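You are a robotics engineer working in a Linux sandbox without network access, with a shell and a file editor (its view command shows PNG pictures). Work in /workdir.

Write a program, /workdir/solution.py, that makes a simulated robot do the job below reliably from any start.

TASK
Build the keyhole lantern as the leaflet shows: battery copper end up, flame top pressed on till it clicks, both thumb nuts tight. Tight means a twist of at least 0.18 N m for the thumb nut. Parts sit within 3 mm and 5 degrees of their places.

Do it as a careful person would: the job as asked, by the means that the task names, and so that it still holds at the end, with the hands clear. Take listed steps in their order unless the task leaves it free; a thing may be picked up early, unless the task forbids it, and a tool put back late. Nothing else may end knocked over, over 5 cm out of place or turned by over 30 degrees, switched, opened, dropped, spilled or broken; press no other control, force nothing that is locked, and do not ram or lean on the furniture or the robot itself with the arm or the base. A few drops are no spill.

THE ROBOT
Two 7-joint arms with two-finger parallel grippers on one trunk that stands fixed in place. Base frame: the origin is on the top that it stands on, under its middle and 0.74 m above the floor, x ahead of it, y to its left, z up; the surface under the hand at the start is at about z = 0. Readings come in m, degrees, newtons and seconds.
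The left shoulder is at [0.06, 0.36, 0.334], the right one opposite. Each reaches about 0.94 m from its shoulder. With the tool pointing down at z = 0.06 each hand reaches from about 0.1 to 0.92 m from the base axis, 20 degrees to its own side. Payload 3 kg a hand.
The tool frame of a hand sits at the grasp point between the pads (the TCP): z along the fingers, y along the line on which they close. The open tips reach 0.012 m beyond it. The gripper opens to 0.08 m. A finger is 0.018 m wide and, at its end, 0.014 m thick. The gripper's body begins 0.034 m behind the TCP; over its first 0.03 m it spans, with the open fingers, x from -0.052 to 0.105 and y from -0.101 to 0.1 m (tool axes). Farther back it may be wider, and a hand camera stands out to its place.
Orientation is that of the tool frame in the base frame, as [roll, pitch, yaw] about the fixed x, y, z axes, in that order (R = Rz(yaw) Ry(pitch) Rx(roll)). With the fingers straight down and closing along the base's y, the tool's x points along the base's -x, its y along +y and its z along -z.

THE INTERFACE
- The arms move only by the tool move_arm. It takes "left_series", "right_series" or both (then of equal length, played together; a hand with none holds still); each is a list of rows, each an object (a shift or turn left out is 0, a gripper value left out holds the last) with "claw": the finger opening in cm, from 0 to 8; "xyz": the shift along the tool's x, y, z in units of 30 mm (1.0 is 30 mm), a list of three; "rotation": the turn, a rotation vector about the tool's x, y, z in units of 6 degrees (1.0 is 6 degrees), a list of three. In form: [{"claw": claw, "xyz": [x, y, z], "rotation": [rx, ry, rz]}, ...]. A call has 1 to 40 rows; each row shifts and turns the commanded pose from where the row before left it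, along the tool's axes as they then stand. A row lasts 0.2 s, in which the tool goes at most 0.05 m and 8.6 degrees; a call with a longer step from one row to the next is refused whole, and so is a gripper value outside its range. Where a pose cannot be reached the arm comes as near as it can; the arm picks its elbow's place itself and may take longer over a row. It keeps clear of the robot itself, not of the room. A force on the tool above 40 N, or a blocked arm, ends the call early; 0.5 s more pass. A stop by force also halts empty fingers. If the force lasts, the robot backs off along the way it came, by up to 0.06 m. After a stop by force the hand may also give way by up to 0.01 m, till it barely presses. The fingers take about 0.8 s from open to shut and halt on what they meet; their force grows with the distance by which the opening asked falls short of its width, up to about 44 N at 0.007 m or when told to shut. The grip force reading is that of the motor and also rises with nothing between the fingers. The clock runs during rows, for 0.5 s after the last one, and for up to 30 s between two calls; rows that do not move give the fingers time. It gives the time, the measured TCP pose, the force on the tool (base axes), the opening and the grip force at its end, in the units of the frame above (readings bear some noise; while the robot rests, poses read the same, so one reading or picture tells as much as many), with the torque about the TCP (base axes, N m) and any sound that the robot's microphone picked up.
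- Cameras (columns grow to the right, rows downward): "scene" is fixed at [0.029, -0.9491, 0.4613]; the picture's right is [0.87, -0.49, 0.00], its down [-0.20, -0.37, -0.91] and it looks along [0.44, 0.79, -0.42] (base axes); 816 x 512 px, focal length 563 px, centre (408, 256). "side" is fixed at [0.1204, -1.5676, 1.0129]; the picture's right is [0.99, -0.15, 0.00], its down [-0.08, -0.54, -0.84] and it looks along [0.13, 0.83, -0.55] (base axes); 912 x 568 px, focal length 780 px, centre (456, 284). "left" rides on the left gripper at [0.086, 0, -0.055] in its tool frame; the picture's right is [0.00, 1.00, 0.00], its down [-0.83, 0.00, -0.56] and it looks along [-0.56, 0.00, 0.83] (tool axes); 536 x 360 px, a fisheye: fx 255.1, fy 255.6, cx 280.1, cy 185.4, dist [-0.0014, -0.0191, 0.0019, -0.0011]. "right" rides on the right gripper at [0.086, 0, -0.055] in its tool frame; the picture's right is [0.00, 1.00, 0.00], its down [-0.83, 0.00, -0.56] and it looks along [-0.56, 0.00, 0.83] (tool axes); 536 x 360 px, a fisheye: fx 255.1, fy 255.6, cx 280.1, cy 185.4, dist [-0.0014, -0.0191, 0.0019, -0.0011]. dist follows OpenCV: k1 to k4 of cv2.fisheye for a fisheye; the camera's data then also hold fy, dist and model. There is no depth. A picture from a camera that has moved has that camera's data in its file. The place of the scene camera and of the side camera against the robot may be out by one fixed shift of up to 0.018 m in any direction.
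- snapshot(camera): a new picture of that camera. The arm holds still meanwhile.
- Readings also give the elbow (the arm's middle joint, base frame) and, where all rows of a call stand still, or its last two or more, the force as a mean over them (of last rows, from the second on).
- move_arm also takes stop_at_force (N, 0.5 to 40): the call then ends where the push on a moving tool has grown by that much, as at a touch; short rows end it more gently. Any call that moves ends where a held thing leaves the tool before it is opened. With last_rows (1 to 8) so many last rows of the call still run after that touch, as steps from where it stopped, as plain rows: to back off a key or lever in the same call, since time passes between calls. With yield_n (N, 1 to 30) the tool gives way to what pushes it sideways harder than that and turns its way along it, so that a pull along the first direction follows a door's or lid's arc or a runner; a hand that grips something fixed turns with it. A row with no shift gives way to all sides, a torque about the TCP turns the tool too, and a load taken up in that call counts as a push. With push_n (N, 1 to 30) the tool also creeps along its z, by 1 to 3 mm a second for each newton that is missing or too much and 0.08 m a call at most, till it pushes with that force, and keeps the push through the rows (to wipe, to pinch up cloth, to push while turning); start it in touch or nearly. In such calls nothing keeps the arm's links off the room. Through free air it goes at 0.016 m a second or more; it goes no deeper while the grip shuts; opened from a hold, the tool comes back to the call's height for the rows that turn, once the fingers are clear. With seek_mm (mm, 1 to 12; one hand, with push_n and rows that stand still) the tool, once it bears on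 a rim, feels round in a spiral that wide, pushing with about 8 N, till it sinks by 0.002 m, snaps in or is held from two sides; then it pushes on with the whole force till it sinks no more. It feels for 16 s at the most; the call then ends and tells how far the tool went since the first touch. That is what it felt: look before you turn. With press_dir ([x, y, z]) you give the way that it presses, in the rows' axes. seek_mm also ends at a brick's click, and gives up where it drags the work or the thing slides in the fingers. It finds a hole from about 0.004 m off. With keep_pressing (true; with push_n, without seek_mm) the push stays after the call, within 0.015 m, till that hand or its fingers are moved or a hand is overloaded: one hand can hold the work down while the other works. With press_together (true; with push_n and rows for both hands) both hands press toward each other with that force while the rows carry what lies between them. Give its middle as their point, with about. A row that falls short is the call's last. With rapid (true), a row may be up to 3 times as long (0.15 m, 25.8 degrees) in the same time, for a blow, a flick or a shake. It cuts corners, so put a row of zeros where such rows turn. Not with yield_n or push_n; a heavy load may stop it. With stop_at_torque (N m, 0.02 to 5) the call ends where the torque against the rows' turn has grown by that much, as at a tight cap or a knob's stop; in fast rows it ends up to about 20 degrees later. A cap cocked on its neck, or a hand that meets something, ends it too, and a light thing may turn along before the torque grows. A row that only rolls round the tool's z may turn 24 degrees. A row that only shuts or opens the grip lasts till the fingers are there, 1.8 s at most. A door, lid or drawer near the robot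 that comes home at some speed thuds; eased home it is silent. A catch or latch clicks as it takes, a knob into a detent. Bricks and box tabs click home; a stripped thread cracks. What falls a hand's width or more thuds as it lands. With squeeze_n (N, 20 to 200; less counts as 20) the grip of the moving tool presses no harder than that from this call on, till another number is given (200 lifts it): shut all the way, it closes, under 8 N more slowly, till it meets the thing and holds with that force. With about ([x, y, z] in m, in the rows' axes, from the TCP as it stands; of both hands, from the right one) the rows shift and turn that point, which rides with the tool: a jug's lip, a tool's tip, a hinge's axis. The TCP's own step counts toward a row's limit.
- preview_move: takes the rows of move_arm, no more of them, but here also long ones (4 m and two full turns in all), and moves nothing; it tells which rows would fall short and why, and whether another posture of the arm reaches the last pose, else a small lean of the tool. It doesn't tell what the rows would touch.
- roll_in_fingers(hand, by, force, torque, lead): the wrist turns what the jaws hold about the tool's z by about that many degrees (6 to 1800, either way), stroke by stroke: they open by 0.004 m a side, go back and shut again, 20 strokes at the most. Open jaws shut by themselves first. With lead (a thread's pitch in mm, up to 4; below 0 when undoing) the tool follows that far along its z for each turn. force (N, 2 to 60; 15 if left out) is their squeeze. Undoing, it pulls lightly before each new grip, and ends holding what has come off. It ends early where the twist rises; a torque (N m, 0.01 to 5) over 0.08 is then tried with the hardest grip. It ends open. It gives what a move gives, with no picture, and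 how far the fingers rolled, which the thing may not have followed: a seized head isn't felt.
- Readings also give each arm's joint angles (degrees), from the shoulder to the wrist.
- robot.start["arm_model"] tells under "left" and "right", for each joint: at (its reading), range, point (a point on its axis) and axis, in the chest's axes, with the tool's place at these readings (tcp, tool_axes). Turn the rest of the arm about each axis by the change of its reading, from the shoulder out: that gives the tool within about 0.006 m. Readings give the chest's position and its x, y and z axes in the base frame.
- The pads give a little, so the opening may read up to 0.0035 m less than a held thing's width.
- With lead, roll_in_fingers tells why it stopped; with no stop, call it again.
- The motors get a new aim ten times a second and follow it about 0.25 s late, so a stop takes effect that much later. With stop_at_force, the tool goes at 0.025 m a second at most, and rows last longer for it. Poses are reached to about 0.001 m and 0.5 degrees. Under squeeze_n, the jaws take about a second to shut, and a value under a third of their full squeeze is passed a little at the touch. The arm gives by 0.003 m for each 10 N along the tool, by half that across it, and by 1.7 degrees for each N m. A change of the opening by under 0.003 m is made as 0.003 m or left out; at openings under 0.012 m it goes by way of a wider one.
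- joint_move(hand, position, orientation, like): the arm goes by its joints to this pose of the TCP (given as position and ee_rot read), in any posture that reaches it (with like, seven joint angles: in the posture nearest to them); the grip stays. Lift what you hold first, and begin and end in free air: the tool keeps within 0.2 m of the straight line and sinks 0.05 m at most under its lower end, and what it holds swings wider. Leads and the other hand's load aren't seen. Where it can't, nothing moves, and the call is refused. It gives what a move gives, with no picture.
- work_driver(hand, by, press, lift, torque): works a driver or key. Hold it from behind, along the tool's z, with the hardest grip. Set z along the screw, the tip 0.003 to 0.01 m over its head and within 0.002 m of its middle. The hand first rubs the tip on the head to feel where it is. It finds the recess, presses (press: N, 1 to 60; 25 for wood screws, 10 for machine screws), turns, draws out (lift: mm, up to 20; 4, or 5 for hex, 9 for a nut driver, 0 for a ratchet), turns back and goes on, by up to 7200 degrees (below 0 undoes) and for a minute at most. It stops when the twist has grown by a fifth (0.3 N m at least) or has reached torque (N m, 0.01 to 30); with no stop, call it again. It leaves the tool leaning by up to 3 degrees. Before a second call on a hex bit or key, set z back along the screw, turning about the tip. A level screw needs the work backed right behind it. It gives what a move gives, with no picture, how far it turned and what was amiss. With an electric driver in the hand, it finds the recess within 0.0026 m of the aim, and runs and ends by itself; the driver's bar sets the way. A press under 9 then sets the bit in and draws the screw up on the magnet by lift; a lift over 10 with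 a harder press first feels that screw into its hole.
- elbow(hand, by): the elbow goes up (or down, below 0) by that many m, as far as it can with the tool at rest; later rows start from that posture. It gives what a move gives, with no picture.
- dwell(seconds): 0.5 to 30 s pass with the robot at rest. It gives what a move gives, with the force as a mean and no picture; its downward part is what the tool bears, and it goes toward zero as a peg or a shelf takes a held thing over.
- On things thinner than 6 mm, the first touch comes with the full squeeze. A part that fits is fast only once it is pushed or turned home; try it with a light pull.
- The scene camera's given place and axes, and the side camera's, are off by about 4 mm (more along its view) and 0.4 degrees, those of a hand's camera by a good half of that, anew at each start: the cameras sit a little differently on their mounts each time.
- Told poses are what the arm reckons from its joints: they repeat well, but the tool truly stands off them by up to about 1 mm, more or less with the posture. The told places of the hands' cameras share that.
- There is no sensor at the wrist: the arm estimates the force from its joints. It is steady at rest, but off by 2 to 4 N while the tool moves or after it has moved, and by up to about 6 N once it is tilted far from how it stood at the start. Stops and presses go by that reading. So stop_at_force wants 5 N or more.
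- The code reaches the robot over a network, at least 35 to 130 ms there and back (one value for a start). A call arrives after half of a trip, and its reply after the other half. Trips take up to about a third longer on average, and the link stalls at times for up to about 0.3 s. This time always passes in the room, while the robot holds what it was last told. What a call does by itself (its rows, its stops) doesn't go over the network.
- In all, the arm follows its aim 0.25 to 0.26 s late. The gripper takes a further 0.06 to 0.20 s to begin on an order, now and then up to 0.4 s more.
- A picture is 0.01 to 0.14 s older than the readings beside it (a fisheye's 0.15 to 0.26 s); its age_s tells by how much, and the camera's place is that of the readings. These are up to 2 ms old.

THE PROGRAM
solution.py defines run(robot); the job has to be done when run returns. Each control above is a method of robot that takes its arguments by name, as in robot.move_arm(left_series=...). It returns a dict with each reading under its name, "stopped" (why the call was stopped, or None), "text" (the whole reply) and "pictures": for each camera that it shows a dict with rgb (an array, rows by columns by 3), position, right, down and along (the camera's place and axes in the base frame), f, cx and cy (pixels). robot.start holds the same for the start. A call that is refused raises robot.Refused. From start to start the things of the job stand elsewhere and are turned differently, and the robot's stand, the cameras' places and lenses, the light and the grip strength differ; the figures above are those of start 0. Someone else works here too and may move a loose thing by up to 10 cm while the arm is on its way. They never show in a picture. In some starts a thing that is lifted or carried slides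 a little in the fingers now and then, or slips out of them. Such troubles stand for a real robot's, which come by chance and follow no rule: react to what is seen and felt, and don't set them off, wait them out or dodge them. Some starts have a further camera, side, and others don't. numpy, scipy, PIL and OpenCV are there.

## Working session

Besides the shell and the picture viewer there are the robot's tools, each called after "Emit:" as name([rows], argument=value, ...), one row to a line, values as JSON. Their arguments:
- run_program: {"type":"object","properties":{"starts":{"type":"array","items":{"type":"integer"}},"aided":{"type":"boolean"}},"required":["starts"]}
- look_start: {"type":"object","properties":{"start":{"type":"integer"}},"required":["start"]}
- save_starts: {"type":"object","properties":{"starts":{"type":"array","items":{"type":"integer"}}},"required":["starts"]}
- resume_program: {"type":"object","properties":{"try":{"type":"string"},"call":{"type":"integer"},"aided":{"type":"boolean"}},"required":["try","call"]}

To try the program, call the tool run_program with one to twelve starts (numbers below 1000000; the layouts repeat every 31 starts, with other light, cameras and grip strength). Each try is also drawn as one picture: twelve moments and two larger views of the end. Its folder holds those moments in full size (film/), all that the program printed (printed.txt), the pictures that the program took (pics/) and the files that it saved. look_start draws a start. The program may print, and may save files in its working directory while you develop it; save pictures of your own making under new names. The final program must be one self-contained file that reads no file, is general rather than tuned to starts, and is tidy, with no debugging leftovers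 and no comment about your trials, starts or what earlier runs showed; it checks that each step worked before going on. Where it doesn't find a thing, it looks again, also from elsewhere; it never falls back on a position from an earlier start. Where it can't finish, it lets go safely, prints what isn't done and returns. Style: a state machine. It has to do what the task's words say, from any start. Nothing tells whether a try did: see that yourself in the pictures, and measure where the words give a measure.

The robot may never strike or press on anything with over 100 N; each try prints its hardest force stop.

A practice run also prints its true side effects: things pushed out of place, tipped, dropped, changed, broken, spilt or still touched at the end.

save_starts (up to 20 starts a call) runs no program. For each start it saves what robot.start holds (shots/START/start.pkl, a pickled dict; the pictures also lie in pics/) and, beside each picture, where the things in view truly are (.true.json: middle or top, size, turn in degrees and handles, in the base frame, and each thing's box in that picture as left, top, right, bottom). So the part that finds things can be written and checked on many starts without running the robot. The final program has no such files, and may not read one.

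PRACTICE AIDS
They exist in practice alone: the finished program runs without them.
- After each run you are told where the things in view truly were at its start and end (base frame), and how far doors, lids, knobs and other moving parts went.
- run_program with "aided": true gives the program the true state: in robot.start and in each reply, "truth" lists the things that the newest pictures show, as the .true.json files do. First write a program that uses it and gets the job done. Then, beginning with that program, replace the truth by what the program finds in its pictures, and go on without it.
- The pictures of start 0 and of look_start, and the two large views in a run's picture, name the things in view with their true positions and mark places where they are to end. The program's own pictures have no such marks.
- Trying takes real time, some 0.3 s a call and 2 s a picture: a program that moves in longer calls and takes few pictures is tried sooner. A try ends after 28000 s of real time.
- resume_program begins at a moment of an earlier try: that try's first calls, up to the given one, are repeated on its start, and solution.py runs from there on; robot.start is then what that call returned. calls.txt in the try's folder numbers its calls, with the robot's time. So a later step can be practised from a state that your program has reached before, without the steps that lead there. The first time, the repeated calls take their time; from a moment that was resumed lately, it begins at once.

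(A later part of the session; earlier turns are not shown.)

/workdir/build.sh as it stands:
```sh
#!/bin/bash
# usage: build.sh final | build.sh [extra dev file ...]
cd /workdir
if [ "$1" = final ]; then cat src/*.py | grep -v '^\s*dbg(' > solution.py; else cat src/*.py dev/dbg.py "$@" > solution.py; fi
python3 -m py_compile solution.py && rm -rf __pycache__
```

Emit:
run_program(starts=[78,79,80,81,82,83,84,85,86,87,88,89])

```text
start 78: the program ran to its end; ended at 1174 s after 740 calls; force stops 0; side effects: none; picture: runs/053_start78/film.png
truly, at the start (base frame, m): grooved post middle [0.446, 0.397, 0.084], turned -104.0 degrees; lantern panel middle [0.391, 0.267, 0.072], turned -104.0 degrees; grooved post middle [0.524, 0.378, 0.084], turned -104.0 degrees; lantern panel middle [0.432, 0.257, 0.072], turned -104.0 degrees; grooved post middle [0.432, 0.339, 0.084], turned -104.0 degrees; lantern panel middle [0.472, 0.247, 0.072], turned -104.0 degrees; grooved post middle [0.509, 0.32, 0.084], turned -104.0 degrees; lantern panel middle [0.513, 0.237, 0.072], turned -104.0 degrees; candle dish middle [0.19, 0.055, 0.008], turned 147.0 degrees; candle body middle [0.337, -0.277, 0.021], turned 41.0 degrees; battery middle [0.137, -0.006, 0.025], turned 126.0 degrees; amber tube middle [0.246, -0.107, 0.049], turned 153.0 degrees; lantern roof middle [0.406, -0.146, 0.015], turned -101.0 degrees; lantern handle middle [0.454, 0.056, 0.027], turned 94.0 degrees; flame top middle [0.471, -0.298, 0.02], turned 73.0 degrees; thumb nut middle [0.272, -0.22, 0.009], turned 77.0 degrees
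truly, at the end (base frame, m): grooved post middle [0.384, 0.131, 0.08], turned 170.0 degrees; lantern panel middle [0.376, 0.085, 0.086], turned -100.0 degrees; grooved post middle [0.274, 0.055, 0.08], turned -11.0 degrees; lantern panel middle [0.338, 0.139, 0.086], turned -10.0 degrees; grooved post middle [0.367, 0.038, 0.08], turned 80.0 degrees; lantern panel middle [0.283, 0.102, 0.086], turned -100.0 degrees; grooved post middle [0.291, 0.148, 0.08], turned -100.0 degrees; lantern panel middle [0.321, 0.047, 0.086], turned 170.0 degrees; candle dish middle [0.33, 0.093, 0.026], turned -103.0 degrees; candle body middle [0.33, 0.094, 0.043], turned 98.0 degrees; battery middle [0.331, 0.094, 0.051], turned -155.0 degrees; amber tube middle [0.33, 0.094, 0.077], turned 151.0 degrees; lantern roof middle [0.329, 0.094, 0.166], turned -101.0 degrees; lantern handle middle [0.329, 0.093, 0.191], turned 79.0 degrees; flame top middle [0.33, 0.094, 0.084], turned 153.0 degrees; thumb nut middle [0.315, 0.016, 0.18], turned 136.0 degrees
The lantern is built.

start 79: the program ran to its end; ended at 1322 s after 801 calls; force stops 0; side effects: none; picture: runs/053_start79/film.png
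truly, at the start (base frame, m): grooved post middle [0.331, 0.358, 0.084], turned -82.0 degrees; lantern panel middle [0.327, 0.217, 0.072], turned -82.0 degrees; grooved post middle [0.41, 0.369, 0.084], turned -82.0 degrees; lantern panel middle [0.368, 0.223, 0.072], turned -82.0 degrees; grooved post middle [0.339, 0.298, 0.084], turned -82.0 degrees; lantern panel middle [0.41, 0.228, 0.072], turned -82.0 degrees; grooved post middle [0.418, 0.309, 0.084], turned -82.0 degrees; lantern panel middle [0.452, 0.234, 0.072], turned -82.0 degrees; candle dish middle [0.465, -0.349, 0.008], turned -77.0 degrees; candle body middle [0.188, -0.035, 0.021], turned 76.0 degrees; battery middle [0.184, -0.39, 0.007], turned -106.0 degrees; amber tube middle [0.276, -0.205, 0.049], turned 139.0 degrees; lantern roof middle [0.463, -0.173, 0.015], turned -84.0 degrees; lantern handle middle [0.462, 0.066, 0.027], turned -75.0 degrees; flame top middle [0.338, -0.42, 0.02], turned -63.0 degrees; thumb nut middle [0.177, 0.052, 0.009], turned -35.0 degrees
truly, at the end (base frame, m): grooved post middle [0.267, -0.017, 0.08], turned 6.0 degrees; lantern panel middle [0.315, -0.013, 0.086], turned 5.0 degrees; grooved post middle [0.351, 0.085, 0.08], turned -175.0 degrees; lantern panel middle [0.304, 0.081, 0.086], turned 5.0 degrees; grooved post middle [0.258, 0.076, 0.08], turned -85.0 degrees; lantern panel middle [0.356, 0.038, 0.086], turned -84.0 degrees; grooved post middle [0.361, -0.008, 0.08], turned 96.0 degrees; lantern panel middle [0.262, 0.03, 0.086], turned -84.0 degrees; candle dish middle [0.31, 0.034, 0.026], turned -18.0 degrees; candle body middle [0.31, 0.035, 0.043], turned 7.0 degrees; battery middle [0.31, 0.035, 0.051], turned -36.0 degrees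; amber tube middle [0.31, 0.034, 0.077], turned 153.0 degrees; lantern roof middle [0.31, 0.034, 0.166], turned -84.0 degrees; lantern handle middle [0.309, 0.034, 0.191], turned -84.0 degrees; flame top middle [0.31, 0.035, 0.084], turned -102.0 degrees; thumb nut middle [0.317, -0.044, 0.18], turned 69.0 degrees
The lantern is built.

start 80: the program ran to its end; ended at 1275 s after 795 calls; force stops 0; side effects: none; picture: runs/053_start80/film.png
truly, at the start (base frame, m): grooved post middle [0.275, 0.279, 0.084], turned -77.0 degrees; lantern panel middle [0.284, 0.139, 0.072], turned -77.0 degrees; grooved post middle [0.353, 0.297, 0.084], turned -77.0 degrees; lantern panel middle [0.325, 0.148, 0.072], turned -77.0 degrees; grooved post middle [0.288, 0.221, 0.084], turned -77.0 degrees; lantern panel middle [0.366, 0.158, 0.072], turned -77.0 degrees; grooved post middle [0.366, 0.239, 0.084], turned -77.0 degrees; lantern panel middle [0.406, 0.167, 0.072], turned -77.0 degrees; candle dish middle [0.324, -0.428, 0.008], turned 0.0 degrees; candle body middle [0.368, -0.521, 0.021], turned 16.0 degrees; battery middle [0.262, -0.257, 0.025], turned -85.0 degrees; amber tube middle [0.576, -0.358, 0.049], turned -109.0 degrees; lantern roof middle [0.398, -0.272, 0.015], turned -173.0 degrees; lantern handle middle [0.385, -0.041, 0.027], turned -74.0 degrees; flame top middle [0.139, -0.482, 0.02], turned 91.0 degrees; thumb nut middle [0.105, -0.2, 0.009], turned 105.0 degrees
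truly, at the end (base frame, m): grooved post middle [0.233, -0.129, 0.08], turned 8.0 degrees; lantern panel middle [0.318, -0.067, 0.086], turned -81.0 degrees; grooved post middle [0.219, -0.036, 0.08], turned -81.0 degrees; lantern panel middle [0.226, -0.083, 0.086], turned -81.0 degrees; grooved post middle [0.311, -0.021, 0.08], turned -171.0 degrees; lantern panel middle [0.266, -0.029, 0.086], turned 9.0 degrees; grooved post middle [0.326, -0.114, 0.08], turned 99.0 degrees; lantern panel middle [0.28, -0.122, 0.086], turned -171.0 degrees; candle dish middle [0.273, -0.075, 0.026], turned -96.0 degrees; candle body middle [0.273, -0.075, 0.043], turned 2.0 degrees; battery middle [0.273, -0.075, 0.051], turned 172.0 degrees; amber tube middle [0.274, -0.075, 0.077], turned -100.0 degrees; lantern roof middle [0.272, -0.076, 0.166], turned 99.0 degrees; lantern handle middle [0.272, -0.075, 0.191], turned -81.0 degrees; flame top middle [0.273, -0.075, 0.084], turned 41.0 degrees; thumb nut middle [0.26, 0.002, 0.18], turned 48.0 degrees
The lantern is built.

start 81: the program ran to its end; ended at 1313 s after 796 calls; force stops 0; side effects: none; picture: runs/053_start81/film.png
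truly, at the start (base frame, m): grooved post middle [0.467, 0.515, 0.084], turned -104.0 degrees; lantern panel middle [0.412, 0.385, 0.072], turned -104.0 degrees; grooved post middle [0.544, 0.496, 0.084], turned -104.0 degrees; lantern panel middle [0.453, 0.375, 0.072], turned -104.0 degrees; grooved post middle [0.453, 0.456, 0.084], turned -104.0 degrees; lantern panel middle [0.493, 0.365, 0.072], turned -104.0 degrees; grooved post middle [0.53, 0.438, 0.084], turned -104.0 degrees; lantern panel middle [0.534, 0.355, 0.072], turned -104.0 degrees; candle dish middle [0.304, 0.004, 0.008], turned 65.0 degrees; candle body middle [0.256, -0.137, 0.021], turned -62.0 degrees; battery middle [0.283, -0.22, 0.025], turned -12.0 degrees; amber tube middle [0.244, -0.286, 0.049], turned -172.0 degrees; lantern roof middle [0.421, -0.064, 0.015], turned -101.0 degrees; lantern handle middle [0.498, 0.15, 0.027], turned -106.0 degrees; flame top middle [0.171, -0.212, 0.02], turned 51.0 degrees; thumb nut middle [0.213, 0.067, 0.009], turned 76.0 degrees
truly, at the end (base frame, m): grooved post middle [0.278, 0.142, 0.08], turned -11.0 degrees; lantern panel middle [0.379, 0.169, 0.086], turned -101.0 degrees; grooved post middle [0.296, 0.234, 0.08], turned -101.0 degrees; lantern panel middle [0.287, 0.189, 0.086], turned -101.0 degrees; grooved post middle [0.37, 0.123, 0.08], turned 79.0 degrees; lantern panel middle [0.341, 0.225, 0.086], turned 169.0 degrees; grooved post middle [0.388, 0.216, 0.08], turned 169.0 degrees; lantern panel middle [0.324, 0.132, 0.086], turned 169.0 degrees; candle dish middle [0.334, 0.178, 0.026], turned 69.0 degrees; candle body middle [0.334, 0.178, 0.043], turned 2.0 degrees; battery middle [0.334, 0.178, 0.051], turned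 -105.0 degrees; amber tube middle [0.334, 0.178, 0.077], turned 170.0 degrees; lantern roof middle [0.334, 0.179, 0.166], turned 79.0 degrees; lantern handle middle [0.333, 0.18, 0.191], turned -101.0 degrees; flame top middle [0.334, 0.178, 0.084], turned 17.0 degrees; thumb nut middle [0.318, 0.102, 0.18], turned 155.0 degrees
The lantern is built.

start 82: the program ran to its end; ended at 1734 s after 1082 calls; force stops 0; side effects: none; picture: runs/053_start82/film.png
truly, at the start (base frame, m): grooved post middle [0.282, 0.37, 0.084], turned -77.0 degrees; lantern panel middle [0.29, 0.23, 0.072], turned -77.0 degrees; grooved post middle [0.36, 0.388, 0.084], turned -77.0 degrees; lantern panel middle [0.331, 0.239, 0.072], turned -77.0 degrees; grooved post middle [0.295, 0.312, 0.084], turned -77.0 degrees; lantern panel middle [0.372, 0.248, 0.072], turned -77.0 degrees; grooved post middle [0.373, 0.33, 0.084], turned -77.0 degrees; lantern panel middle [0.413, 0.258, 0.072], turned -77.0 degrees; candle dish middle [0.072, -0.09, 0.008], turned -46.0 degrees; candle body middle [0.301, -0.417, 0.021], turned 67.0 degrees; battery middle [0.305, -0.281, 0.025], turned -76.0 degrees; amber tube middle [0.158, -0.248, 0.049], turned -46.0 degrees; lantern roof middle [0.579, -0.374, 0.015], turned 117.0 degrees; lantern handle middle [0.41, 0.022, 0.027], turned 97.0 degrees; flame top middle [0.332, -0.165, 0.02], turned -45.0 degrees; thumb nut middle [0.414, -0.183, 0.009], turned 44.0 degrees
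truly, at the end (base frame, m): grooved post middle [0.259, -0.08, 0.08], turned 9.0 degrees; lantern panel middle [0.305, -0.072, 0.086], turned -170.0 degrees; grooved post middle [0.351, -0.064, 0.08], turned 100.0 degrees; lantern panel middle [0.343, -0.018, 0.086], turned -80.0 degrees; grooved post middle [0.243, 0.013, 0.08], turned -80.0 degrees; lantern panel middle [0.251, -0.034, 0.086], turned -80.0 degrees; grooved post middle [0.335, 0.029, 0.08], turned -170.0 degrees; lantern panel middle [0.288, 0.021, 0.086], turned -170.0 degrees; candle dish middle [0.297, -0.025, 0.026], turned -106.0 degrees; candle body middle [0.298, -0.025, 0.043], turned 47.0 degrees; battery middle [0.298, -0.025, 0.051], turned 141.0 degrees; amber tube middle [0.298, -0.025, 0.077], turned -29.0 degrees; lantern roof middle [0.298, -0.026, 0.166], turned -80.0 degrees; lantern handle middle [0.297, -0.026, 0.191], turned 100.0 degrees; flame top middle [0.298, -0.025, 0.084], turned -5.0 degrees; thumb nut middle [0.311, -0.103, 0.18], turned -13.0 degrees
settle: the handle is not where it was
grasp: stopped in row 4 (right hand): the held thing left the tool; the commanded pose is now the measured one
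carry: stopped (left hand): the held thing left the tool; the commanded pose is now the measured one
grasp: stopped in row 3 (right hand): the held thing left the tool; the commanded pose is now the measured one
grasp: stopped in row 5 (right hand): the held thing left the tool; the commanded pose is now the measured one
The lantern is built.

start 83: the program ran to its end; ended at 1245 s after 782 calls; force stops 1, the hardest at 40 N; side effects: none; picture: runs/053_start83/film.png
truly, at the start (base frame, m): grooved post middle [0.369, 0.437, 0.084], turned -94.0 degrees; lantern panel middle [0.336, 0.301, 0.072], turned -94.0 degrees; grooved post middle [0.449, 0.431, 0.084], turned -94.0 degrees; lantern panel middle [0.377, 0.297, 0.072], turned -94.0 degrees; grooved post middle [0.365, 0.378, 0.084], turned -94.0 degrees; lantern panel middle [0.419, 0.294, 0.072], turned -94.0 degrees; grooved post middle [0.444, 0.371, 0.084], turned -94.0 degrees; lantern panel middle [0.461, 0.291, 0.072], turned -94.0 degrees; candle dish middle [0.068, 0.125, 0.008], turned 170.0 degrees; candle body middle [0.124, 0.022, 0.021], turned -111.0 degrees; battery middle [0.118, -0.14, 0.025], turned 114.0 degrees; amber tube middle [0.229, -0.115, 0.049], turned -67.0 degrees; lantern roof middle [0.401, -0.135, 0.015], turned -94.0 degrees; lantern handle middle [0.422, 0.076, 0.027], turned 107.0 degrees; flame top middle [0.398, -0.286, 0.02], turned -36.0 degrees; thumb nut middle [0.344, -0.36, 0.009], turned -76.0 degrees
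truly, at the end (base frame, m): grooved post middle [0.236, 0.058, 0.08], turned -2.0 degrees; lantern panel middle [0.284, 0.057, 0.086], turned -2.0 degrees; grooved post middle [0.33, 0.055, 0.08], turned 88.0 degrees; lantern panel middle [0.332, 0.102, 0.086], turned -92.0 degrees; grooved post middle [0.24, 0.152, 0.08], turned -92.0 degrees; lantern panel middle [0.287, 0.151, 0.086], turned -3.0 degrees; grooved post middle [0.334, 0.148, 0.08], turned 178.0 degrees; lantern panel middle [0.237, 0.106, 0.086], turned -92.0 degrees; amber tube middle [0.286, 0.103, 0.077], turned 104.0 degrees; lantern roof middle [0.286, 0.103, 0.166], turned 88.0 degrees; lantern handle middle [0.284, 0.104, 0.191], turned 88.0 degrees; flame top middle [0.285, 0.104, 0.084], turned 59.0 degrees; thumb nut middle [0.282, 0.025, 0.18], turned 173.0 degrees; thumb nut middle [0.288, 0.181, 0.18], turned 125.0 degrees
The lantern is built.

start 84: the program ran to its end; ended at 1551 s after 892 calls; force stops 0; side effects: none; picture: runs/053_start84/film.png
truly, at the start (base frame, m): grooved post middle [0.364, 0.568, 0.084], turned -87.0 degrees; lantern panel middle [0.349, 0.428, 0.072], turned -87.0 degrees; grooved post middle [0.443, 0.573, 0.084], turned -87.0 degrees; lantern panel middle [0.391, 0.43, 0.072], turned -87.0 degrees; grooved post middle [0.367, 0.508, 0.084], turned -87.0 degrees; lantern panel middle [0.433, 0.433, 0.072], turned -87.0 degrees; grooved post middle [0.447, 0.513, 0.084], turned -87.0 degrees; lantern panel middle [0.474, 0.435, 0.072], turned -87.0 degrees; candle dish middle [0.215, 0.061, 0.008], turned 61.0 degrees; candle body middle [0.113, -0.195, 0.021], turned 73.0 degrees; battery middle [0.073, 0.077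, 0.025], turned 71.0 degrees; amber tube middle [0.431, 0.06, 0.049], turned 36.0 degrees; lantern roof middle [0.39, -0.142, 0.015], turned 60.0 degrees; lantern handle middle [0.409, 0.238, 0.027], turned 86.0 degrees; flame top middle [0.131, -0.091, 0.02], turned 106.0 degrees; thumb nut middle [0.291, 0.025, 0.009], turned -154.0 degrees
truly, at the end (base frame, m): grooved post middle [0.261, 0.17, 0.08], turned -1.0 degrees; lantern panel middle [0.262, 0.216, 0.086], turned 89.0 degrees; grooved post middle [0.356, 0.263, 0.08], turned 180.0 degrees; lantern panel middle [0.356, 0.217, 0.086], turned 90.0 degrees; grooved post middle [0.355, 0.169, 0.08], turned 89.0 degrees; lantern panel middle [0.309, 0.264, 0.086], turned 180.0 degrees; grooved post middle [0.262, 0.264, 0.08], turned -90.0 degrees; lantern panel middle [0.309, 0.17, 0.086], turned 180.0 degrees; candle dish middle [0.308, 0.216, 0.026], turned 136.0 degrees; candle body middle [0.308, 0.216, 0.043], turned -38.0 degrees; battery middle [0.309, 0.215, 0.051], turned 33.0 degrees; amber tube middle [0.308, 0.217, 0.077], turned 142.0 degrees; lantern roof middle [0.308, 0.217, 0.166], turned 89.0 degrees; lantern handle middle [0.308, 0.217, 0.191], turned 89.0 degrees; flame top middle [0.308, 0.216, 0.084], turned 55.0 degrees; thumb nut middle [0.308, 0.139, 0.18], turned -176.0 degrees
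approach: the candle body is not where it was
The lantern is built.

start 85: the program ran to its end; ended at 1168 s after 752 calls; force stops 0; side effects: none; picture: runs/053_start85/film.png
truly, at the start (base frame, m): grooved post middle [0.407, 0.308, 0.084], turned -90.0 degrees; lantern panel middle [0.385, 0.169, 0.072], turned -90.0 degrees; grooved post middle [0.487, 0.308, 0.084], turned -90.0 degrees; lantern panel middle [0.427, 0.169, 0.072], turned -90.0 degrees; grooved post middle [0.407, 0.248, 0.084], turned -90.0 degrees; lantern panel middle [0.469, 0.169, 0.072], turned -90.0 degrees; grooved post middle [0.487, 0.248, 0.084], turned -90.0 degrees; lantern panel middle [0.511, 0.169, 0.072], turned -90.0 degrees; candle dish middle [0.132, -0.06, 0.008], turned -179.0 degrees; candle body middle [0.327, -0.362, 0.021], turned 133.0 degrees; battery middle [0.272, -0.219, 0.025], turned -38.0 degrees; amber tube middle [0.274, -0.471, 0.049], turned -146.0 degrees; lantern roof middle [0.453, -0.242, 0.015], turned -94.0 degrees; lantern handle middle [0.475, -0.007, 0.027], turned -120.0 degrees; flame top middle [0.209, -0.155, 0.02], turned -173.0 degrees; thumb nut middle [0.349, -0.273, 0.009], turned 177.0 degrees
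truly, at the end (base frame, m): grooved post middle [0.379, -0.061, 0.08], turned 86.0 degrees; lantern panel middle [0.338, 0.035, 0.086], turned -4.0 degrees; grooved post middle [0.385, 0.033, 0.08], turned 176.0 degrees; lantern panel middle [0.382, -0.015, 0.086], turned -93.0 degrees; grooved post middle [0.285, -0.055, 0.08], turned -4.0 degrees; lantern panel middle [0.288, -0.009, 0.086], turned -93.0 degrees; grooved post middle [0.291, 0.038, 0.08], turned -94.0 degrees; lantern panel middle [0.333, -0.059, 0.086], turned 176.0 degrees; candle dish middle [0.336, -0.012, 0.026], turned 124.0 degrees; candle body middle [0.336, -0.011, 0.043], turned 3.0 degrees; battery middle [0.335, -0.011, 0.051], turned 86.0 degrees; amber tube middle [0.337, -0.012, 0.077], turned 166.0 degrees; lantern roof middle [0.335, -0.012, 0.166], turned -94.0 degrees; lantern handle middle [0.335, -0.011, 0.191], turned -94.0 degrees; flame top middle [0.336, -0.011, 0.084], turned -153.0 degrees; thumb nut middle [0.34, 0.066, 0.18], turned 98.0 degrees
The lantern is built.

start 86: the program ran to its end; ended at 1271 s after 788 calls; force stops 0; side effects: none; picture: runs/053_start86/film.png
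truly, at the start (base frame, m): grooved post middle [0.46, 0.501, 0.084], turned -101.0 degrees; lantern panel middle [0.411, 0.369, 0.072], turned -101.0 degrees; grooved post middle [0.539, 0.486, 0.084], turned -101.0 degrees; lantern panel middle [0.452, 0.361, 0.072], turned -101.0 degrees; grooved post middle [0.449, 0.443, 0.084], turned -101.0 degrees; lantern panel middle [0.493, 0.353, 0.072], turned -101.0 degrees; grooved post middle [0.527, 0.427, 0.084], turned -101.0 degrees; lantern panel middle [0.535, 0.345, 0.072], turned -101.0 degrees; candle dish middle [0.37, -0.056, 0.008], turned 24.0 degrees; candle body middle [0.187, 0.223, 0.021], turned 63.0 degrees; battery middle [0.3, 0.044, 0.025], turned 37.0 degrees; amber tube middle [0.2, 0.147, 0.049], turned -125.0 degrees; lantern roof middle [0.497, -0.189, 0.015], turned -101.0 degrees; lantern handle middle [0.48, 0.15, 0.027], turned -121.0 degrees; flame top middle [0.252, -0.186, 0.02], turned 17.0 degrees; thumb nut middle [0.092, 0.179, 0.009], turned -41.0 degrees
truly, at the end (base frame, m): grooved post middle [0.306, 0.232, 0.08], turned -101.0 degrees; lantern panel middle [0.389, 0.167, 0.086], turned -101.0 degrees; grooved post middle [0.38, 0.121, 0.08], turned 79.0 degrees; lantern panel middle [0.352, 0.222, 0.086], turned 168.0 degrees; grooved post middle [0.399, 0.213, 0.08], turned 169.0 degrees; lantern panel middle [0.297, 0.186, 0.086], turned -101.0 degrees; grooved post middle [0.288, 0.14, 0.08], turned -11.0 degrees; lantern panel middle [0.334, 0.13, 0.086], turned 168.0 degrees; candle dish middle [0.344, 0.175, 0.026], turned 65.0 degrees; candle body middle [0.344, 0.176, 0.043], turned 171.0 degrees; battery middle [0.344, 0.176, 0.051], turned -148.0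 degrees; amber tube middle [0.344, 0.176, 0.077], turned -173.0 degrees; lantern roof middle [0.344, 0.176, 0.166], turned 79.0 degrees; lantern handle middle [0.343, 0.176, 0.191], turned -102.0 degrees; thumb nut middle [0.327, 0.1, 0.18], turned -113.0 degrees; thumb nut middle [0.359, 0.253, 0.18], turned 100.0 degrees
The lantern is built.

start 87: the program ran to its end; ended at 1406 s after 849 calls; force stops 0; side effects: none; picture: runs/053_start87/film.png
truly, at the start (base frame, m): grooved post middle [0.34, 0.318, 0.084], turned -77.0 degrees; lantern panel middle [0.35, 0.178, 0.072], turned -77.0 degrees; grooved post middle [0.418, 0.337, 0.084], turned -77.0 degrees; lantern panel middle [0.39, 0.187, 0.072], turned -77.0 degrees; grooved post middle [0.354, 0.26, 0.084], turned -77.0 degrees; lantern panel middle [0.431, 0.197, 0.072], turned -77.0 degrees; grooved post middle [0.432, 0.278, 0.084], turned -77.0 degrees; lantern panel middle [0.472, 0.207, 0.072], turned -77.0 degrees; candle dish middle [0.136, -0.222, 0.008], turned 47.0 degrees; candle body middle [0.254, -0.215, 0.021], turned 161.0 degrees; battery middle [0.53, -0.239, 0.025], turned 95.0 degrees; amber tube middle [0.191, -0.391, 0.049], turned 79.0 degrees; lantern roof middle [0.472, -0.393, 0.015], turned -67.0 degrees; lantern handle middle [0.464, 0.015, 0.027], turned -70.0 degrees; flame top middle [0.361, -0.21, 0.02], turned -121.0 degrees; thumb nut middle [0.494, -0.112, 0.009], turned 128.0 degrees
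truly, at the end (base frame, m): grooved post middle [0.293, -0.108, 0.08], turned 9.0 degrees; lantern panel middle [0.379, -0.046, 0.086], turned -81.0 degrees; grooved post middle [0.386, -0.093, 0.08], turned 99.0 degrees; lantern panel middle [0.326, -0.007, 0.086], turned -171.0 degrees; grooved post middle [0.279, -0.014, 0.08], turned -82.0 degrees; lantern panel middle [0.286, -0.06, 0.086], turned -81.0 degrees; grooved post middle [0.372, 0.0, 0.08], turned -171.0 degrees; lantern panel middle [0.34, -0.1, 0.086], turned -171.0 degrees; candle dish middle [0.333, -0.053, 0.026], turned -57.0 degrees; candle body middle [0.333, -0.053, 0.043], turned 147.0 degrees; battery middle [0.334, -0.053, 0.051], turned -171.0 degrees; amber tube middle [0.333, -0.053, 0.077], turned -69.0 degrees; lantern roof middle [0.332, -0.053, 0.166], turned -81.0 degrees; lantern handle middle [0.333, -0.053, 0.191], turned -82.0 degrees; flame top middle [0.333, -0.053, 0.084], turned -126.0 degrees; thumb nut middle [0.321, 0.023, 0.18], turned 41.0 degrees
The lantern is built.

start 88: the program ran to its end; ended at 1170 s after 747 calls; force stops 0; side effects: none; picture: runs/053_start88/film.png
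truly, at the start (base frame, m): grooved post middle [0.361, 0.37, 0.084], turned -83.0 degrees; lantern panel middle [0.356, 0.229, 0.072], turned -83.0 degrees; grooved post middle [0.44, 0.38, 0.084], turned -83.0 degrees; lantern panel middle [0.398, 0.235, 0.072], turned -83.0 degrees; grooved post middle [0.369, 0.311, 0.084], turned -83.0 degrees; lantern panel middle [0.439, 0.24, 0.072], turned -83.0 degrees; grooved post middle [0.448, 0.321, 0.084], turned -83.0 degrees; lantern panel middle [0.481, 0.245, 0.072], turned -83.0 degrees; candle dish middle [0.259, -0.146, 0.008], turned -63.0 degrees; candle body middle [0.197, 0.008, 0.021], turned 7.0 degrees; battery middle [0.318, -0.425, 0.025], turned 57.0 degrees; amber tube middle [0.124, -0.172, 0.049], turned 25.0 degrees; lantern roof middle [0.432, -0.192, 0.015], turned -6.0 degrees; lantern handle middle [0.462, 0.037, 0.027], turned -95.0 degrees; flame top middle [0.39, -0.369, 0.02], turned 74.0 degrees; thumb nut middle [0.24, -0.235, 0.009], turned -31.0 degrees
truly, at the end (base frame, m): grooved post middle [0.269, 0.056, 0.08], turned -83.0 degrees; lantern panel middle [0.315, 0.061, 0.086], turned 7.0 degrees; grooved post middle [0.362, 0.067, 0.08], turned -174.0 degrees; lantern panel middle [0.367, 0.021, 0.086], turned -84.0 degrees; grooved post middle [0.279, -0.038, 0.08], turned 6.0 degrees; lantern panel middle [0.274, 0.009, 0.086], turned -84.0 degrees; grooved post middle [0.372, -0.027, 0.08], turned 97.0 degrees; lantern panel middle [0.326, -0.032, 0.086], turned 6.0 degrees; candle dish middle [0.321, 0.015, 0.026], turned -71.0 degrees; candle body middle [0.321, 0.016, 0.043], turned -76.0 degrees; battery middle [0.321, 0.016, 0.051], turned 139.0 degrees; amber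 tube middle [0.321, 0.015, 0.077], turned 46.0 degrees; lantern roof middle [0.32, 0.015, 0.166], turned 96.0 degrees; lantern handle middle [0.321, 0.015, 0.191], turned -84.0 degrees; flame top middle [0.321, 0.016, 0.084], turned 5.0 degrees; thumb nut middle [0.312, 0.092, 0.18], turned -53.0 degrees
The lantern is built.

start 89: the program ran to its end; ended at 1321 s after 798 calls; force stops 0; side effects: none; picture: runs/053_start89/film.png
truly, at the start (base frame, m): grooved post middle [0.49, 0.486, 0.084], turned -105.0 degrees; lantern panel middle [0.433, 0.358, 0.072], turned -105.0 degrees; grooved post middle [0.568, 0.466, 0.084], turned -105.0 degrees; lantern panel middle [0.473, 0.347, 0.072], turned -105.0 degrees; grooved post middle [0.475, 0.428, 0.084], turned -105.0 degrees; lantern panel middle [0.514, 0.336, 0.072], turned -105.0 degrees; grooved post middle [0.552, 0.408, 0.084], turned -105.0 degrees; lantern panel middle [0.555, 0.326, 0.072], turned -105.0 degrees; candle dish middle [0.289, 0.006, 0.008], turned -1.0 degrees; candle body middle [0.294, -0.128, 0.021], turned 155.0 degrees; battery middle [0.295, -0.194, 0.025], turned -132.0 degrees; amber tube middle [0.191, 0.089, 0.049], turned 127.0 degrees; lantern roof middle [0.412, -0.114, 0.015], turned -99.0 degrees; lantern handle middle [0.495, 0.11, 0.027], turned -106.0 degrees; flame top middle [0.101, -0.031, 0.02], turned 87.0 degrees; thumb nut middle [0.232, -0.103, 0.009], turned -70.0 degrees
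truly, at the end (base frame, m): grooved post middle [0.287, 0.108, 0.08], turned -11.0 degrees; lantern panel middle [0.389, 0.136, 0.086], turned -101.0 degrees; grooved post middle [0.397, 0.182, 0.08], turned 169.0 degrees; lantern panel middle [0.351, 0.191, 0.086], turned 169.0 degrees; grooved post middle [0.379, 0.09, 0.08], turned 79.0 degrees; lantern panel middle [0.296, 0.155, 0.086], turned -101.0 degrees; grooved post middle [0.305, 0.2, 0.08], turned -101.0 degrees; lantern panel middle [0.333, 0.099, 0.086], turned 169.0 degrees; candle dish middle [0.343, 0.145, 0.026], turned 132.0 degrees; candle body middle [0.343, 0.146, 0.043], turned -140.0 degrees; battery middle [0.343, 0.146, 0.051], turned -14.0 degrees; amber tube middle [0.343, 0.146, 0.077], turned 25.0 degrees; lantern roof middle [0.341, 0.145, 0.166], turned 79.0 degrees; lantern handle middle [0.341, 0.145, 0.191], turned -101.0 degrees; flame top middle [0.343, 0.146, 0.084], turned 94.0 degrees; thumb nut middle [0.328, 0.068, 0.18], turned 167.0 degrees
The lantern is built.
```

```bash
cd /workdir; cat dev/ends.py | head -40; python3 dev/ends.py 053; grep -n -i -E "force|stopped" runs/053_start83/calls.txt | cut -c1-220 | head -40; ls runs/053_start83
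```

```text
import sys,glob,cv2,numpy as np,re
ims=[]
for d in sorted(glob.glob(f'/workdir/runs/{sys.argv[1]}_start*'),key=lambda d:int(d.split('start')[-1])):
    fs=sorted(glob.glob(d+'/pics/*t.png'),key=lambda f:int(re.findall(r'(\d+)_\w+\.png',f)[0]))
    im=np.clip(cv2.imread(fs[-1])*1.25,0,255).astype(np.uint8)[20:300,90:470].copy(); cv2.putText(im,d.split('_')[-1],(4,16),0,0.6,(0,255,255)); ims.append(im)
while len(ims)%4: ims.append(ims[0]*0)
cv2.imwrite('/tmp/o.png',np.vstack([np.hstack(ims[i:i+4]) for i in range(0,len(ims),4)]))
calls.txt
film
film.png
pics
printed.txt
solution.py
```

View /tmp/o.png

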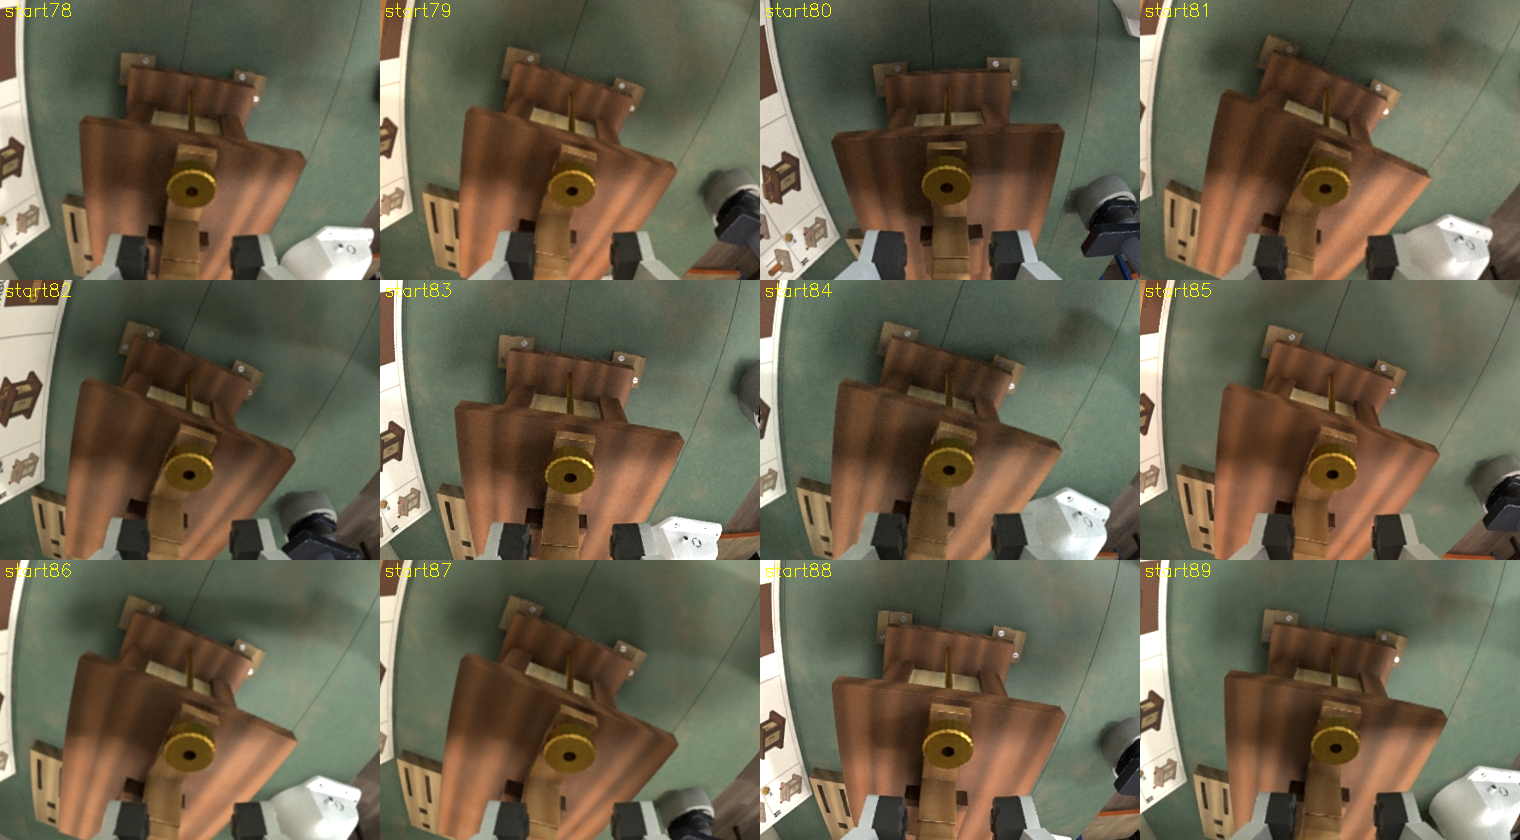

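```bash
cd /workdir && cat runs/053_start83/printed.txt; head -5 runs/053_start83/calls.txt; cat dev/plist.py; python3 dev/plist.py 053_start83 2>&1 | head -80
```

```text
The lantern is built.
1 1.9 s move_arm
2 4.3 s move_arm
3 6.5 s joint_move
4 8.9 s joint_move
5 9.7 s move_arm
"""plist.py RUN FROM TO  lists pictures;  plist.py RUN show N N ... montage"""
import sys,glob,cv2,numpy as np,re,json
d='/workdir/runs/'+sys.argv[1]
fs={int(re.findall(r'(\d+)_\w+\.png',f)[0]):f for f in glob.glob(d+'/pics/*t.png')}
if sys.argv[2]=='show':
    ims=[]
    for n in map(int,sys.argv[3:]):
        im=np.clip(cv2.imread(fs[n])*1.3,0,255).astype(np.uint8); cv2.putText(im,str(n),(4,16),0,0.6,(0,255,255)); ims.append(im)
    while len(ims)%3: ims.append(ims[0]*0)
    cv2.imwrite('/tmp/o.png',np.vstack([np.hstack(ims[i:i+3]) for i in range(0,len(ims),3)]))
else:
    print(' | '.join(f"{n}{fs[n].split('_')[-1][0]} {np.round(np.array(json.load(open(fs[n][:-3]+'json'))['position'])*1000).astype(int)}".replace('  ',' ') for n in sorted(fs) if int(sys.argv[2])<=n<=int(sys.argv[3])))
Traceback (most recent call last):
  File "/workdir/dev/plist.py", line 5, in <module>
    if sys.argv[2]=='show':
       ~~~~~~~~^^^
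IndexError: list index out of range
```

View /workdir/runs/053_start83/film.png

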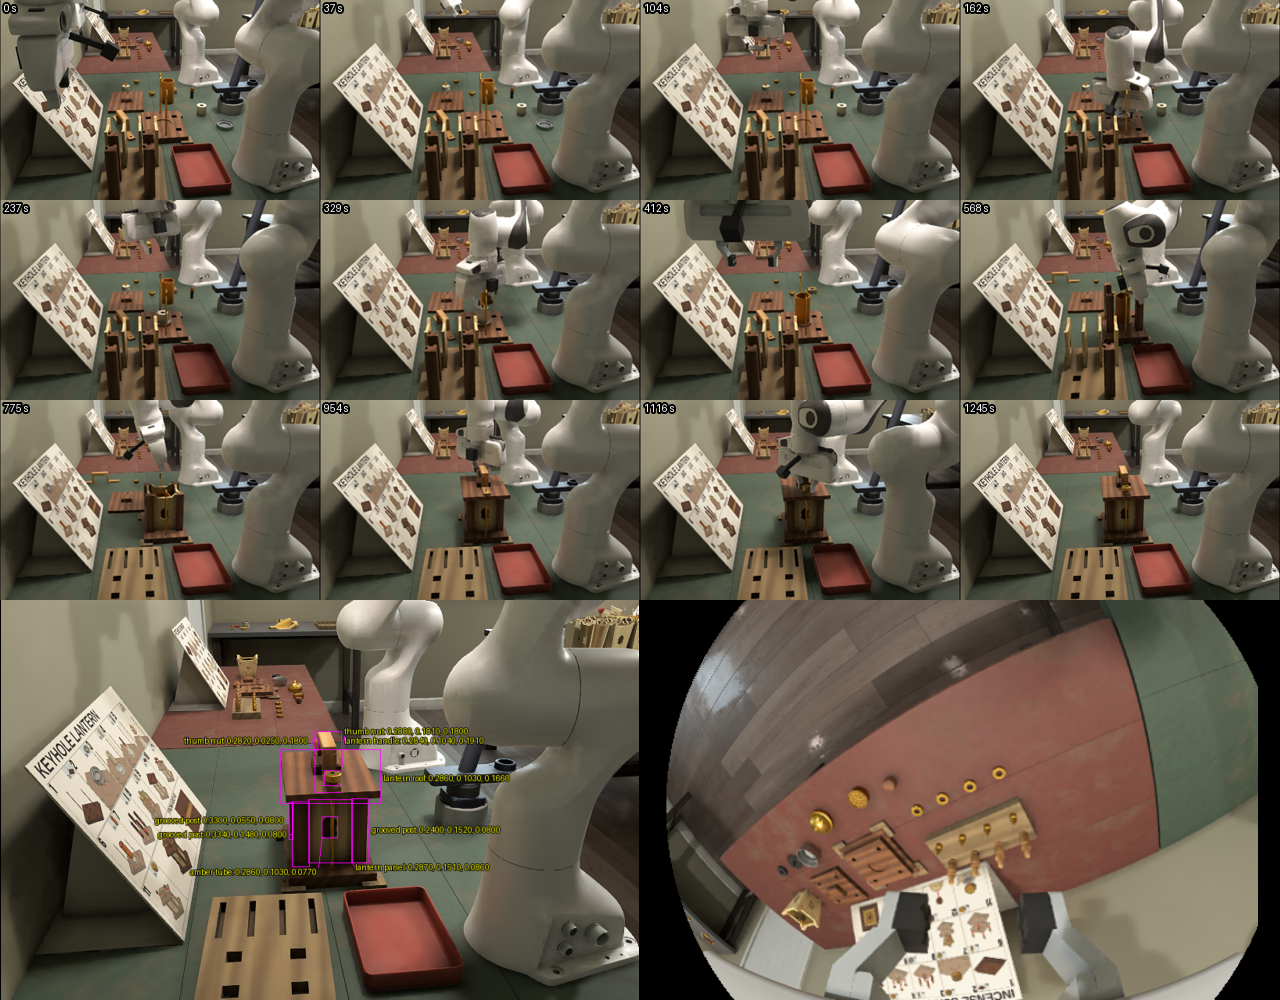

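```bash
cd /workdir && cp solution.py dev/final_053.py && cat dev/dbg.py && bash build.sh && echo built
```

```text
import time as _time
_LOG = {'file': None, 'link': None, 'calls': 0, 't0': _time.time()}
def show(T): return f"({T[0,3]*1000:.1f},{T[1,3]*1000:.1f},{T[2,3]*1000:.1f}) yaw {heading(T[:3,0]):.1f} lean {lean(T):.1f}"
def tw(T): t = twist_between(np.eye(4), T); return np.round(np.r_[t[:3] * 1000, np.degrees(t[3:])], 2)
np.set_printoptions(suppress=True, linewidth=200)
def dbg(*a):
    if _LOG['file'] is None: _LOG['file'] = open('log.txt', 'w')
    print(f"[{_LOG['calls']} {_LOG['link'].readings['time_s'] if _LOG['link'] else 0:.0f}s]", *a, file=_LOG['file'], flush=True)
_call = Link.call
def _counted(self, control, **kw):
    _LOG['link'] = self
    reply = _call(self, control, **kw); _LOG['calls'] += 1
    if control == 'preview_move' and 'fall short' in reply['text']: dbg('   preview:', reply['text'][:250])
    if reply.get('stopped'): dbg('   stopped:', reply['stopped'][:110])
    extra = [l for l in reply['text'].split('\n') if control != 'snapshot' and not l.startswith(('time_s', 'left_', 'right_', 'chest', 'stop', 'left joints', 'right joints', 'every row'))]
    if extra and control != 'preview_move': dbg('   said:', control, ' | '.join(extra)[:400])
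    if reply.get('truth'): _LOG['truth'] = reply['truth']
    return reply
Link.call = _counted

def truth_of(part):
    T = _LOG.get('truth')
    if not T: return ''
    T = T['things'] if isinstance(T, dict) and 'things' in T else T
    try:
        c = transform(part.pose, part.shape.bounds.centre)
        ts = [t for t in T if part.kind.name.split()[-1] in t['name']]
        t = min(ts, key=lambda t: np.linalg.norm(np.array(t['centre']) - c))
        return f"TRUE-est {np.round((np.array(t['centre']) - c) * 1000, 1)} yaw {t['yaw'] - heading(part.pose[:3, 0]):.1f} tilt {t['tilt']} z {t['foot_top_z']}"
    except Exception as e:
        return f'(no truth {type(e).__name__})'
def probe(b):
    if not _LOG.get('truth'): return ''
    view = b.plan.arm.look()
    return truth_of(Thing(b.plan.part.shape, view.tool @ b.plan.grip, b.plan.part.kind))

Refusal.__init__ = lambda self, text: dbg('   refused', text)
import pickle as _pickle
_DUMP = {'records': [], 'pending': None, 'builder': None}
_init = Builder.__init__
def _remember(self, robot):
    _init(self, robot); _DUMP['builder'] = self
Builder.__init__ = _remember
_look = Arm.look
def _looked(self):
    _flush()
    view = _look(self)
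    _DUMP['pending'] = dict(call=_LOG['calls'], side=self.side, tool=view.tool, opening=self.opening, told=view.told, joints=self.joints, truth=_LOG.get('truth'), state=_LOG.get('state'), view=view)
    return view
Arm.look = _looked
def _flush():
    rec, b = _DUMP['pending'], _DUMP['builder']
    if rec is None: return
    _DUMP['pending'] = None
    view = rec.pop('view')
    rec.update(mount=view.camera.mount, drift=view.drift, tint=view.camera.bench_tint, things=[(id(t), t.kind.name, t.pose.copy()) for t in [b.world.bench, *b.world.things[1:]] if t])
    if b.plan: rec.update(part=(id(b.plan.part), b.plan.part.kind.name, b.plan.part.pose.copy()), grip=b.plan.grip, goal=b.plan.goal.name)
    _DUMP['records'].append(rec)
    _pickle.dump(_DUMP['records'], open('looks.pkl', 'wb'))
_call2 = Link.call
def _flushed(self, control, **kw):
    _flush()
    return _call2(self, control, **kw)
Link.call = _flushed
_dbg = dbg
def dbg(*a):
    if a and isinstance(a[0], str) and a[0] in State.__members__: _LOG['state'] = a[0]
    _dbg(*a)
    if a and isinstance(a[0], str) and a[0] in State.__members__: _checkpoint(a[0])

import io as _io, zlib as _zlib
def _named(b):
    names = {('class', k): v for k, v in globals().items() if isinstance(v, type) and k in 'Thing Camera Chain Arm World Planner Plan Visit Step Shape Solid Link'.split()}
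    for kind in (BENCH, BASE, RACK, *LOOSE_KINDS): names['kind', kind.name] = kind; names['shape', kind.name] = kind.shape
    for step in b.steps: names['step', step.name] = step
    names['link',] = b.link; names['stand',] = b.world.stand; names['steps',] = b.steps
    for arm in b.arms: names['chain', arm.side] = arm.chain
    return names
def _checkpoint(state):
    b = _DUMP['builder']; ids = {id(v): k for k, v in _named(b).items()}
    class P(_pickle.Pickler):
        def persistent_id(self, o): return ('none',) if isinstance(o, View) else ('class', o.__name__) if isinstance(o, type) and o is globals().get(o.__name__) and o.__module__ == Thing.__module__ else ids.get(id(o))
    f = _io.BytesIO(); P(f).dump(b.__dict__)
    with open('states.pkl', 'ab') as out: _pickle.dump((_LOG['calls'], b.link.readings['time_s'], state, _zlib.compress(f.getvalue())), out)
def _restore(robot, calls, blob):
    b = Builder(robot); names = _named(b)
    class U(_pickle.Unpickler):
        def persistent_load(self, k): return globals()[k[1]] if k[0] == 'class' else names.get(k)
    fresh = dict(b.__dict__)
    b.__dict__.update(U(_io.BytesIO(_zlib.decompress(blob))).load())
    for old, new in zip([*fresh['arms'], fresh['world'], fresh['planner']], [*b.arms, b.world, b.planner]): new.__dict__ = {**old.__dict__, **new.__dict__}
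    b.views = []; _LOG['calls'] = calls; _LOG['link'] = b.link
    return b
built
```

Emit:
run_program(starts=[83])

```text
start 83: the program ran to its end; ended at 1281 s after 794 calls; force stops 0; side effects: none; picture: runs/054_start83/film.png
truly, at the start (base frame, m): grooved post middle [0.369, 0.437, 0.084], turned -94.0 degrees; lantern panel middle [0.336, 0.301, 0.072], turned -94.0 degrees; grooved post middle [0.449, 0.431, 0.084], turned -94.0 degrees; lantern panel middle [0.377, 0.297, 0.072], turned -94.0 degrees; grooved post middle [0.365, 0.378, 0.084], turned -94.0 degrees; lantern panel middle [0.419, 0.294, 0.072], turned -94.0 degrees; grooved post middle [0.444, 0.371, 0.084], turned -94.0 degrees; lantern panel middle [0.461, 0.291, 0.072], turned -94.0 degrees; candle dish middle [0.068, 0.125, 0.008], turned 170.0 degrees; candle body middle [0.124, 0.022, 0.021], turned -111.0 degrees; battery middle [0.118, -0.14, 0.025], turned 114.0 degrees; amber tube middle [0.229, -0.115, 0.049], turned -67.0 degrees; lantern roof middle [0.401, -0.135, 0.015], turned -94.0 degrees; lantern handle middle [0.422, 0.076, 0.027], turned 107.0 degrees; flame top middle [0.398, -0.286, 0.02], turned -36.0 degrees; thumb nut middle [0.344, -0.36, 0.009], turned -76.0 degrees
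truly, at the end (base frame, m): grooved post middle [0.237, 0.058, 0.08], turned -2.0 degrees; lantern panel middle [0.285, 0.056, 0.086], turned -2.0 degrees; grooved post middle [0.331, 0.055, 0.08], turned 88.0 degrees; lantern panel middle [0.333, 0.102, 0.086], turned -92.0 degrees; grooved post middle [0.24, 0.152, 0.08], turned -92.0 degrees; lantern panel middle [0.287, 0.151, 0.086], turned -2.0 degrees; grooved post middle [0.334, 0.149, 0.08], turned 178.0 degrees; lantern panel middle [0.239, 0.106, 0.086], turned -92.0 degrees; amber tube middle [0.287, 0.105, 0.077], turned 104.0 degrees; lantern roof middle [0.286, 0.104, 0.166], turned 88.0 degrees; lantern handle middle [0.286, 0.104, 0.191], turned 88.0 degrees; flame top middle [0.286, 0.104, 0.084], turned 62.0 degrees; thumb nut middle [0.283, 0.025, 0.18], turned -167.0 degrees; thumb nut middle [0.288, 0.181, 0.18], turned 124.0 degrees
The lantern is built.
```

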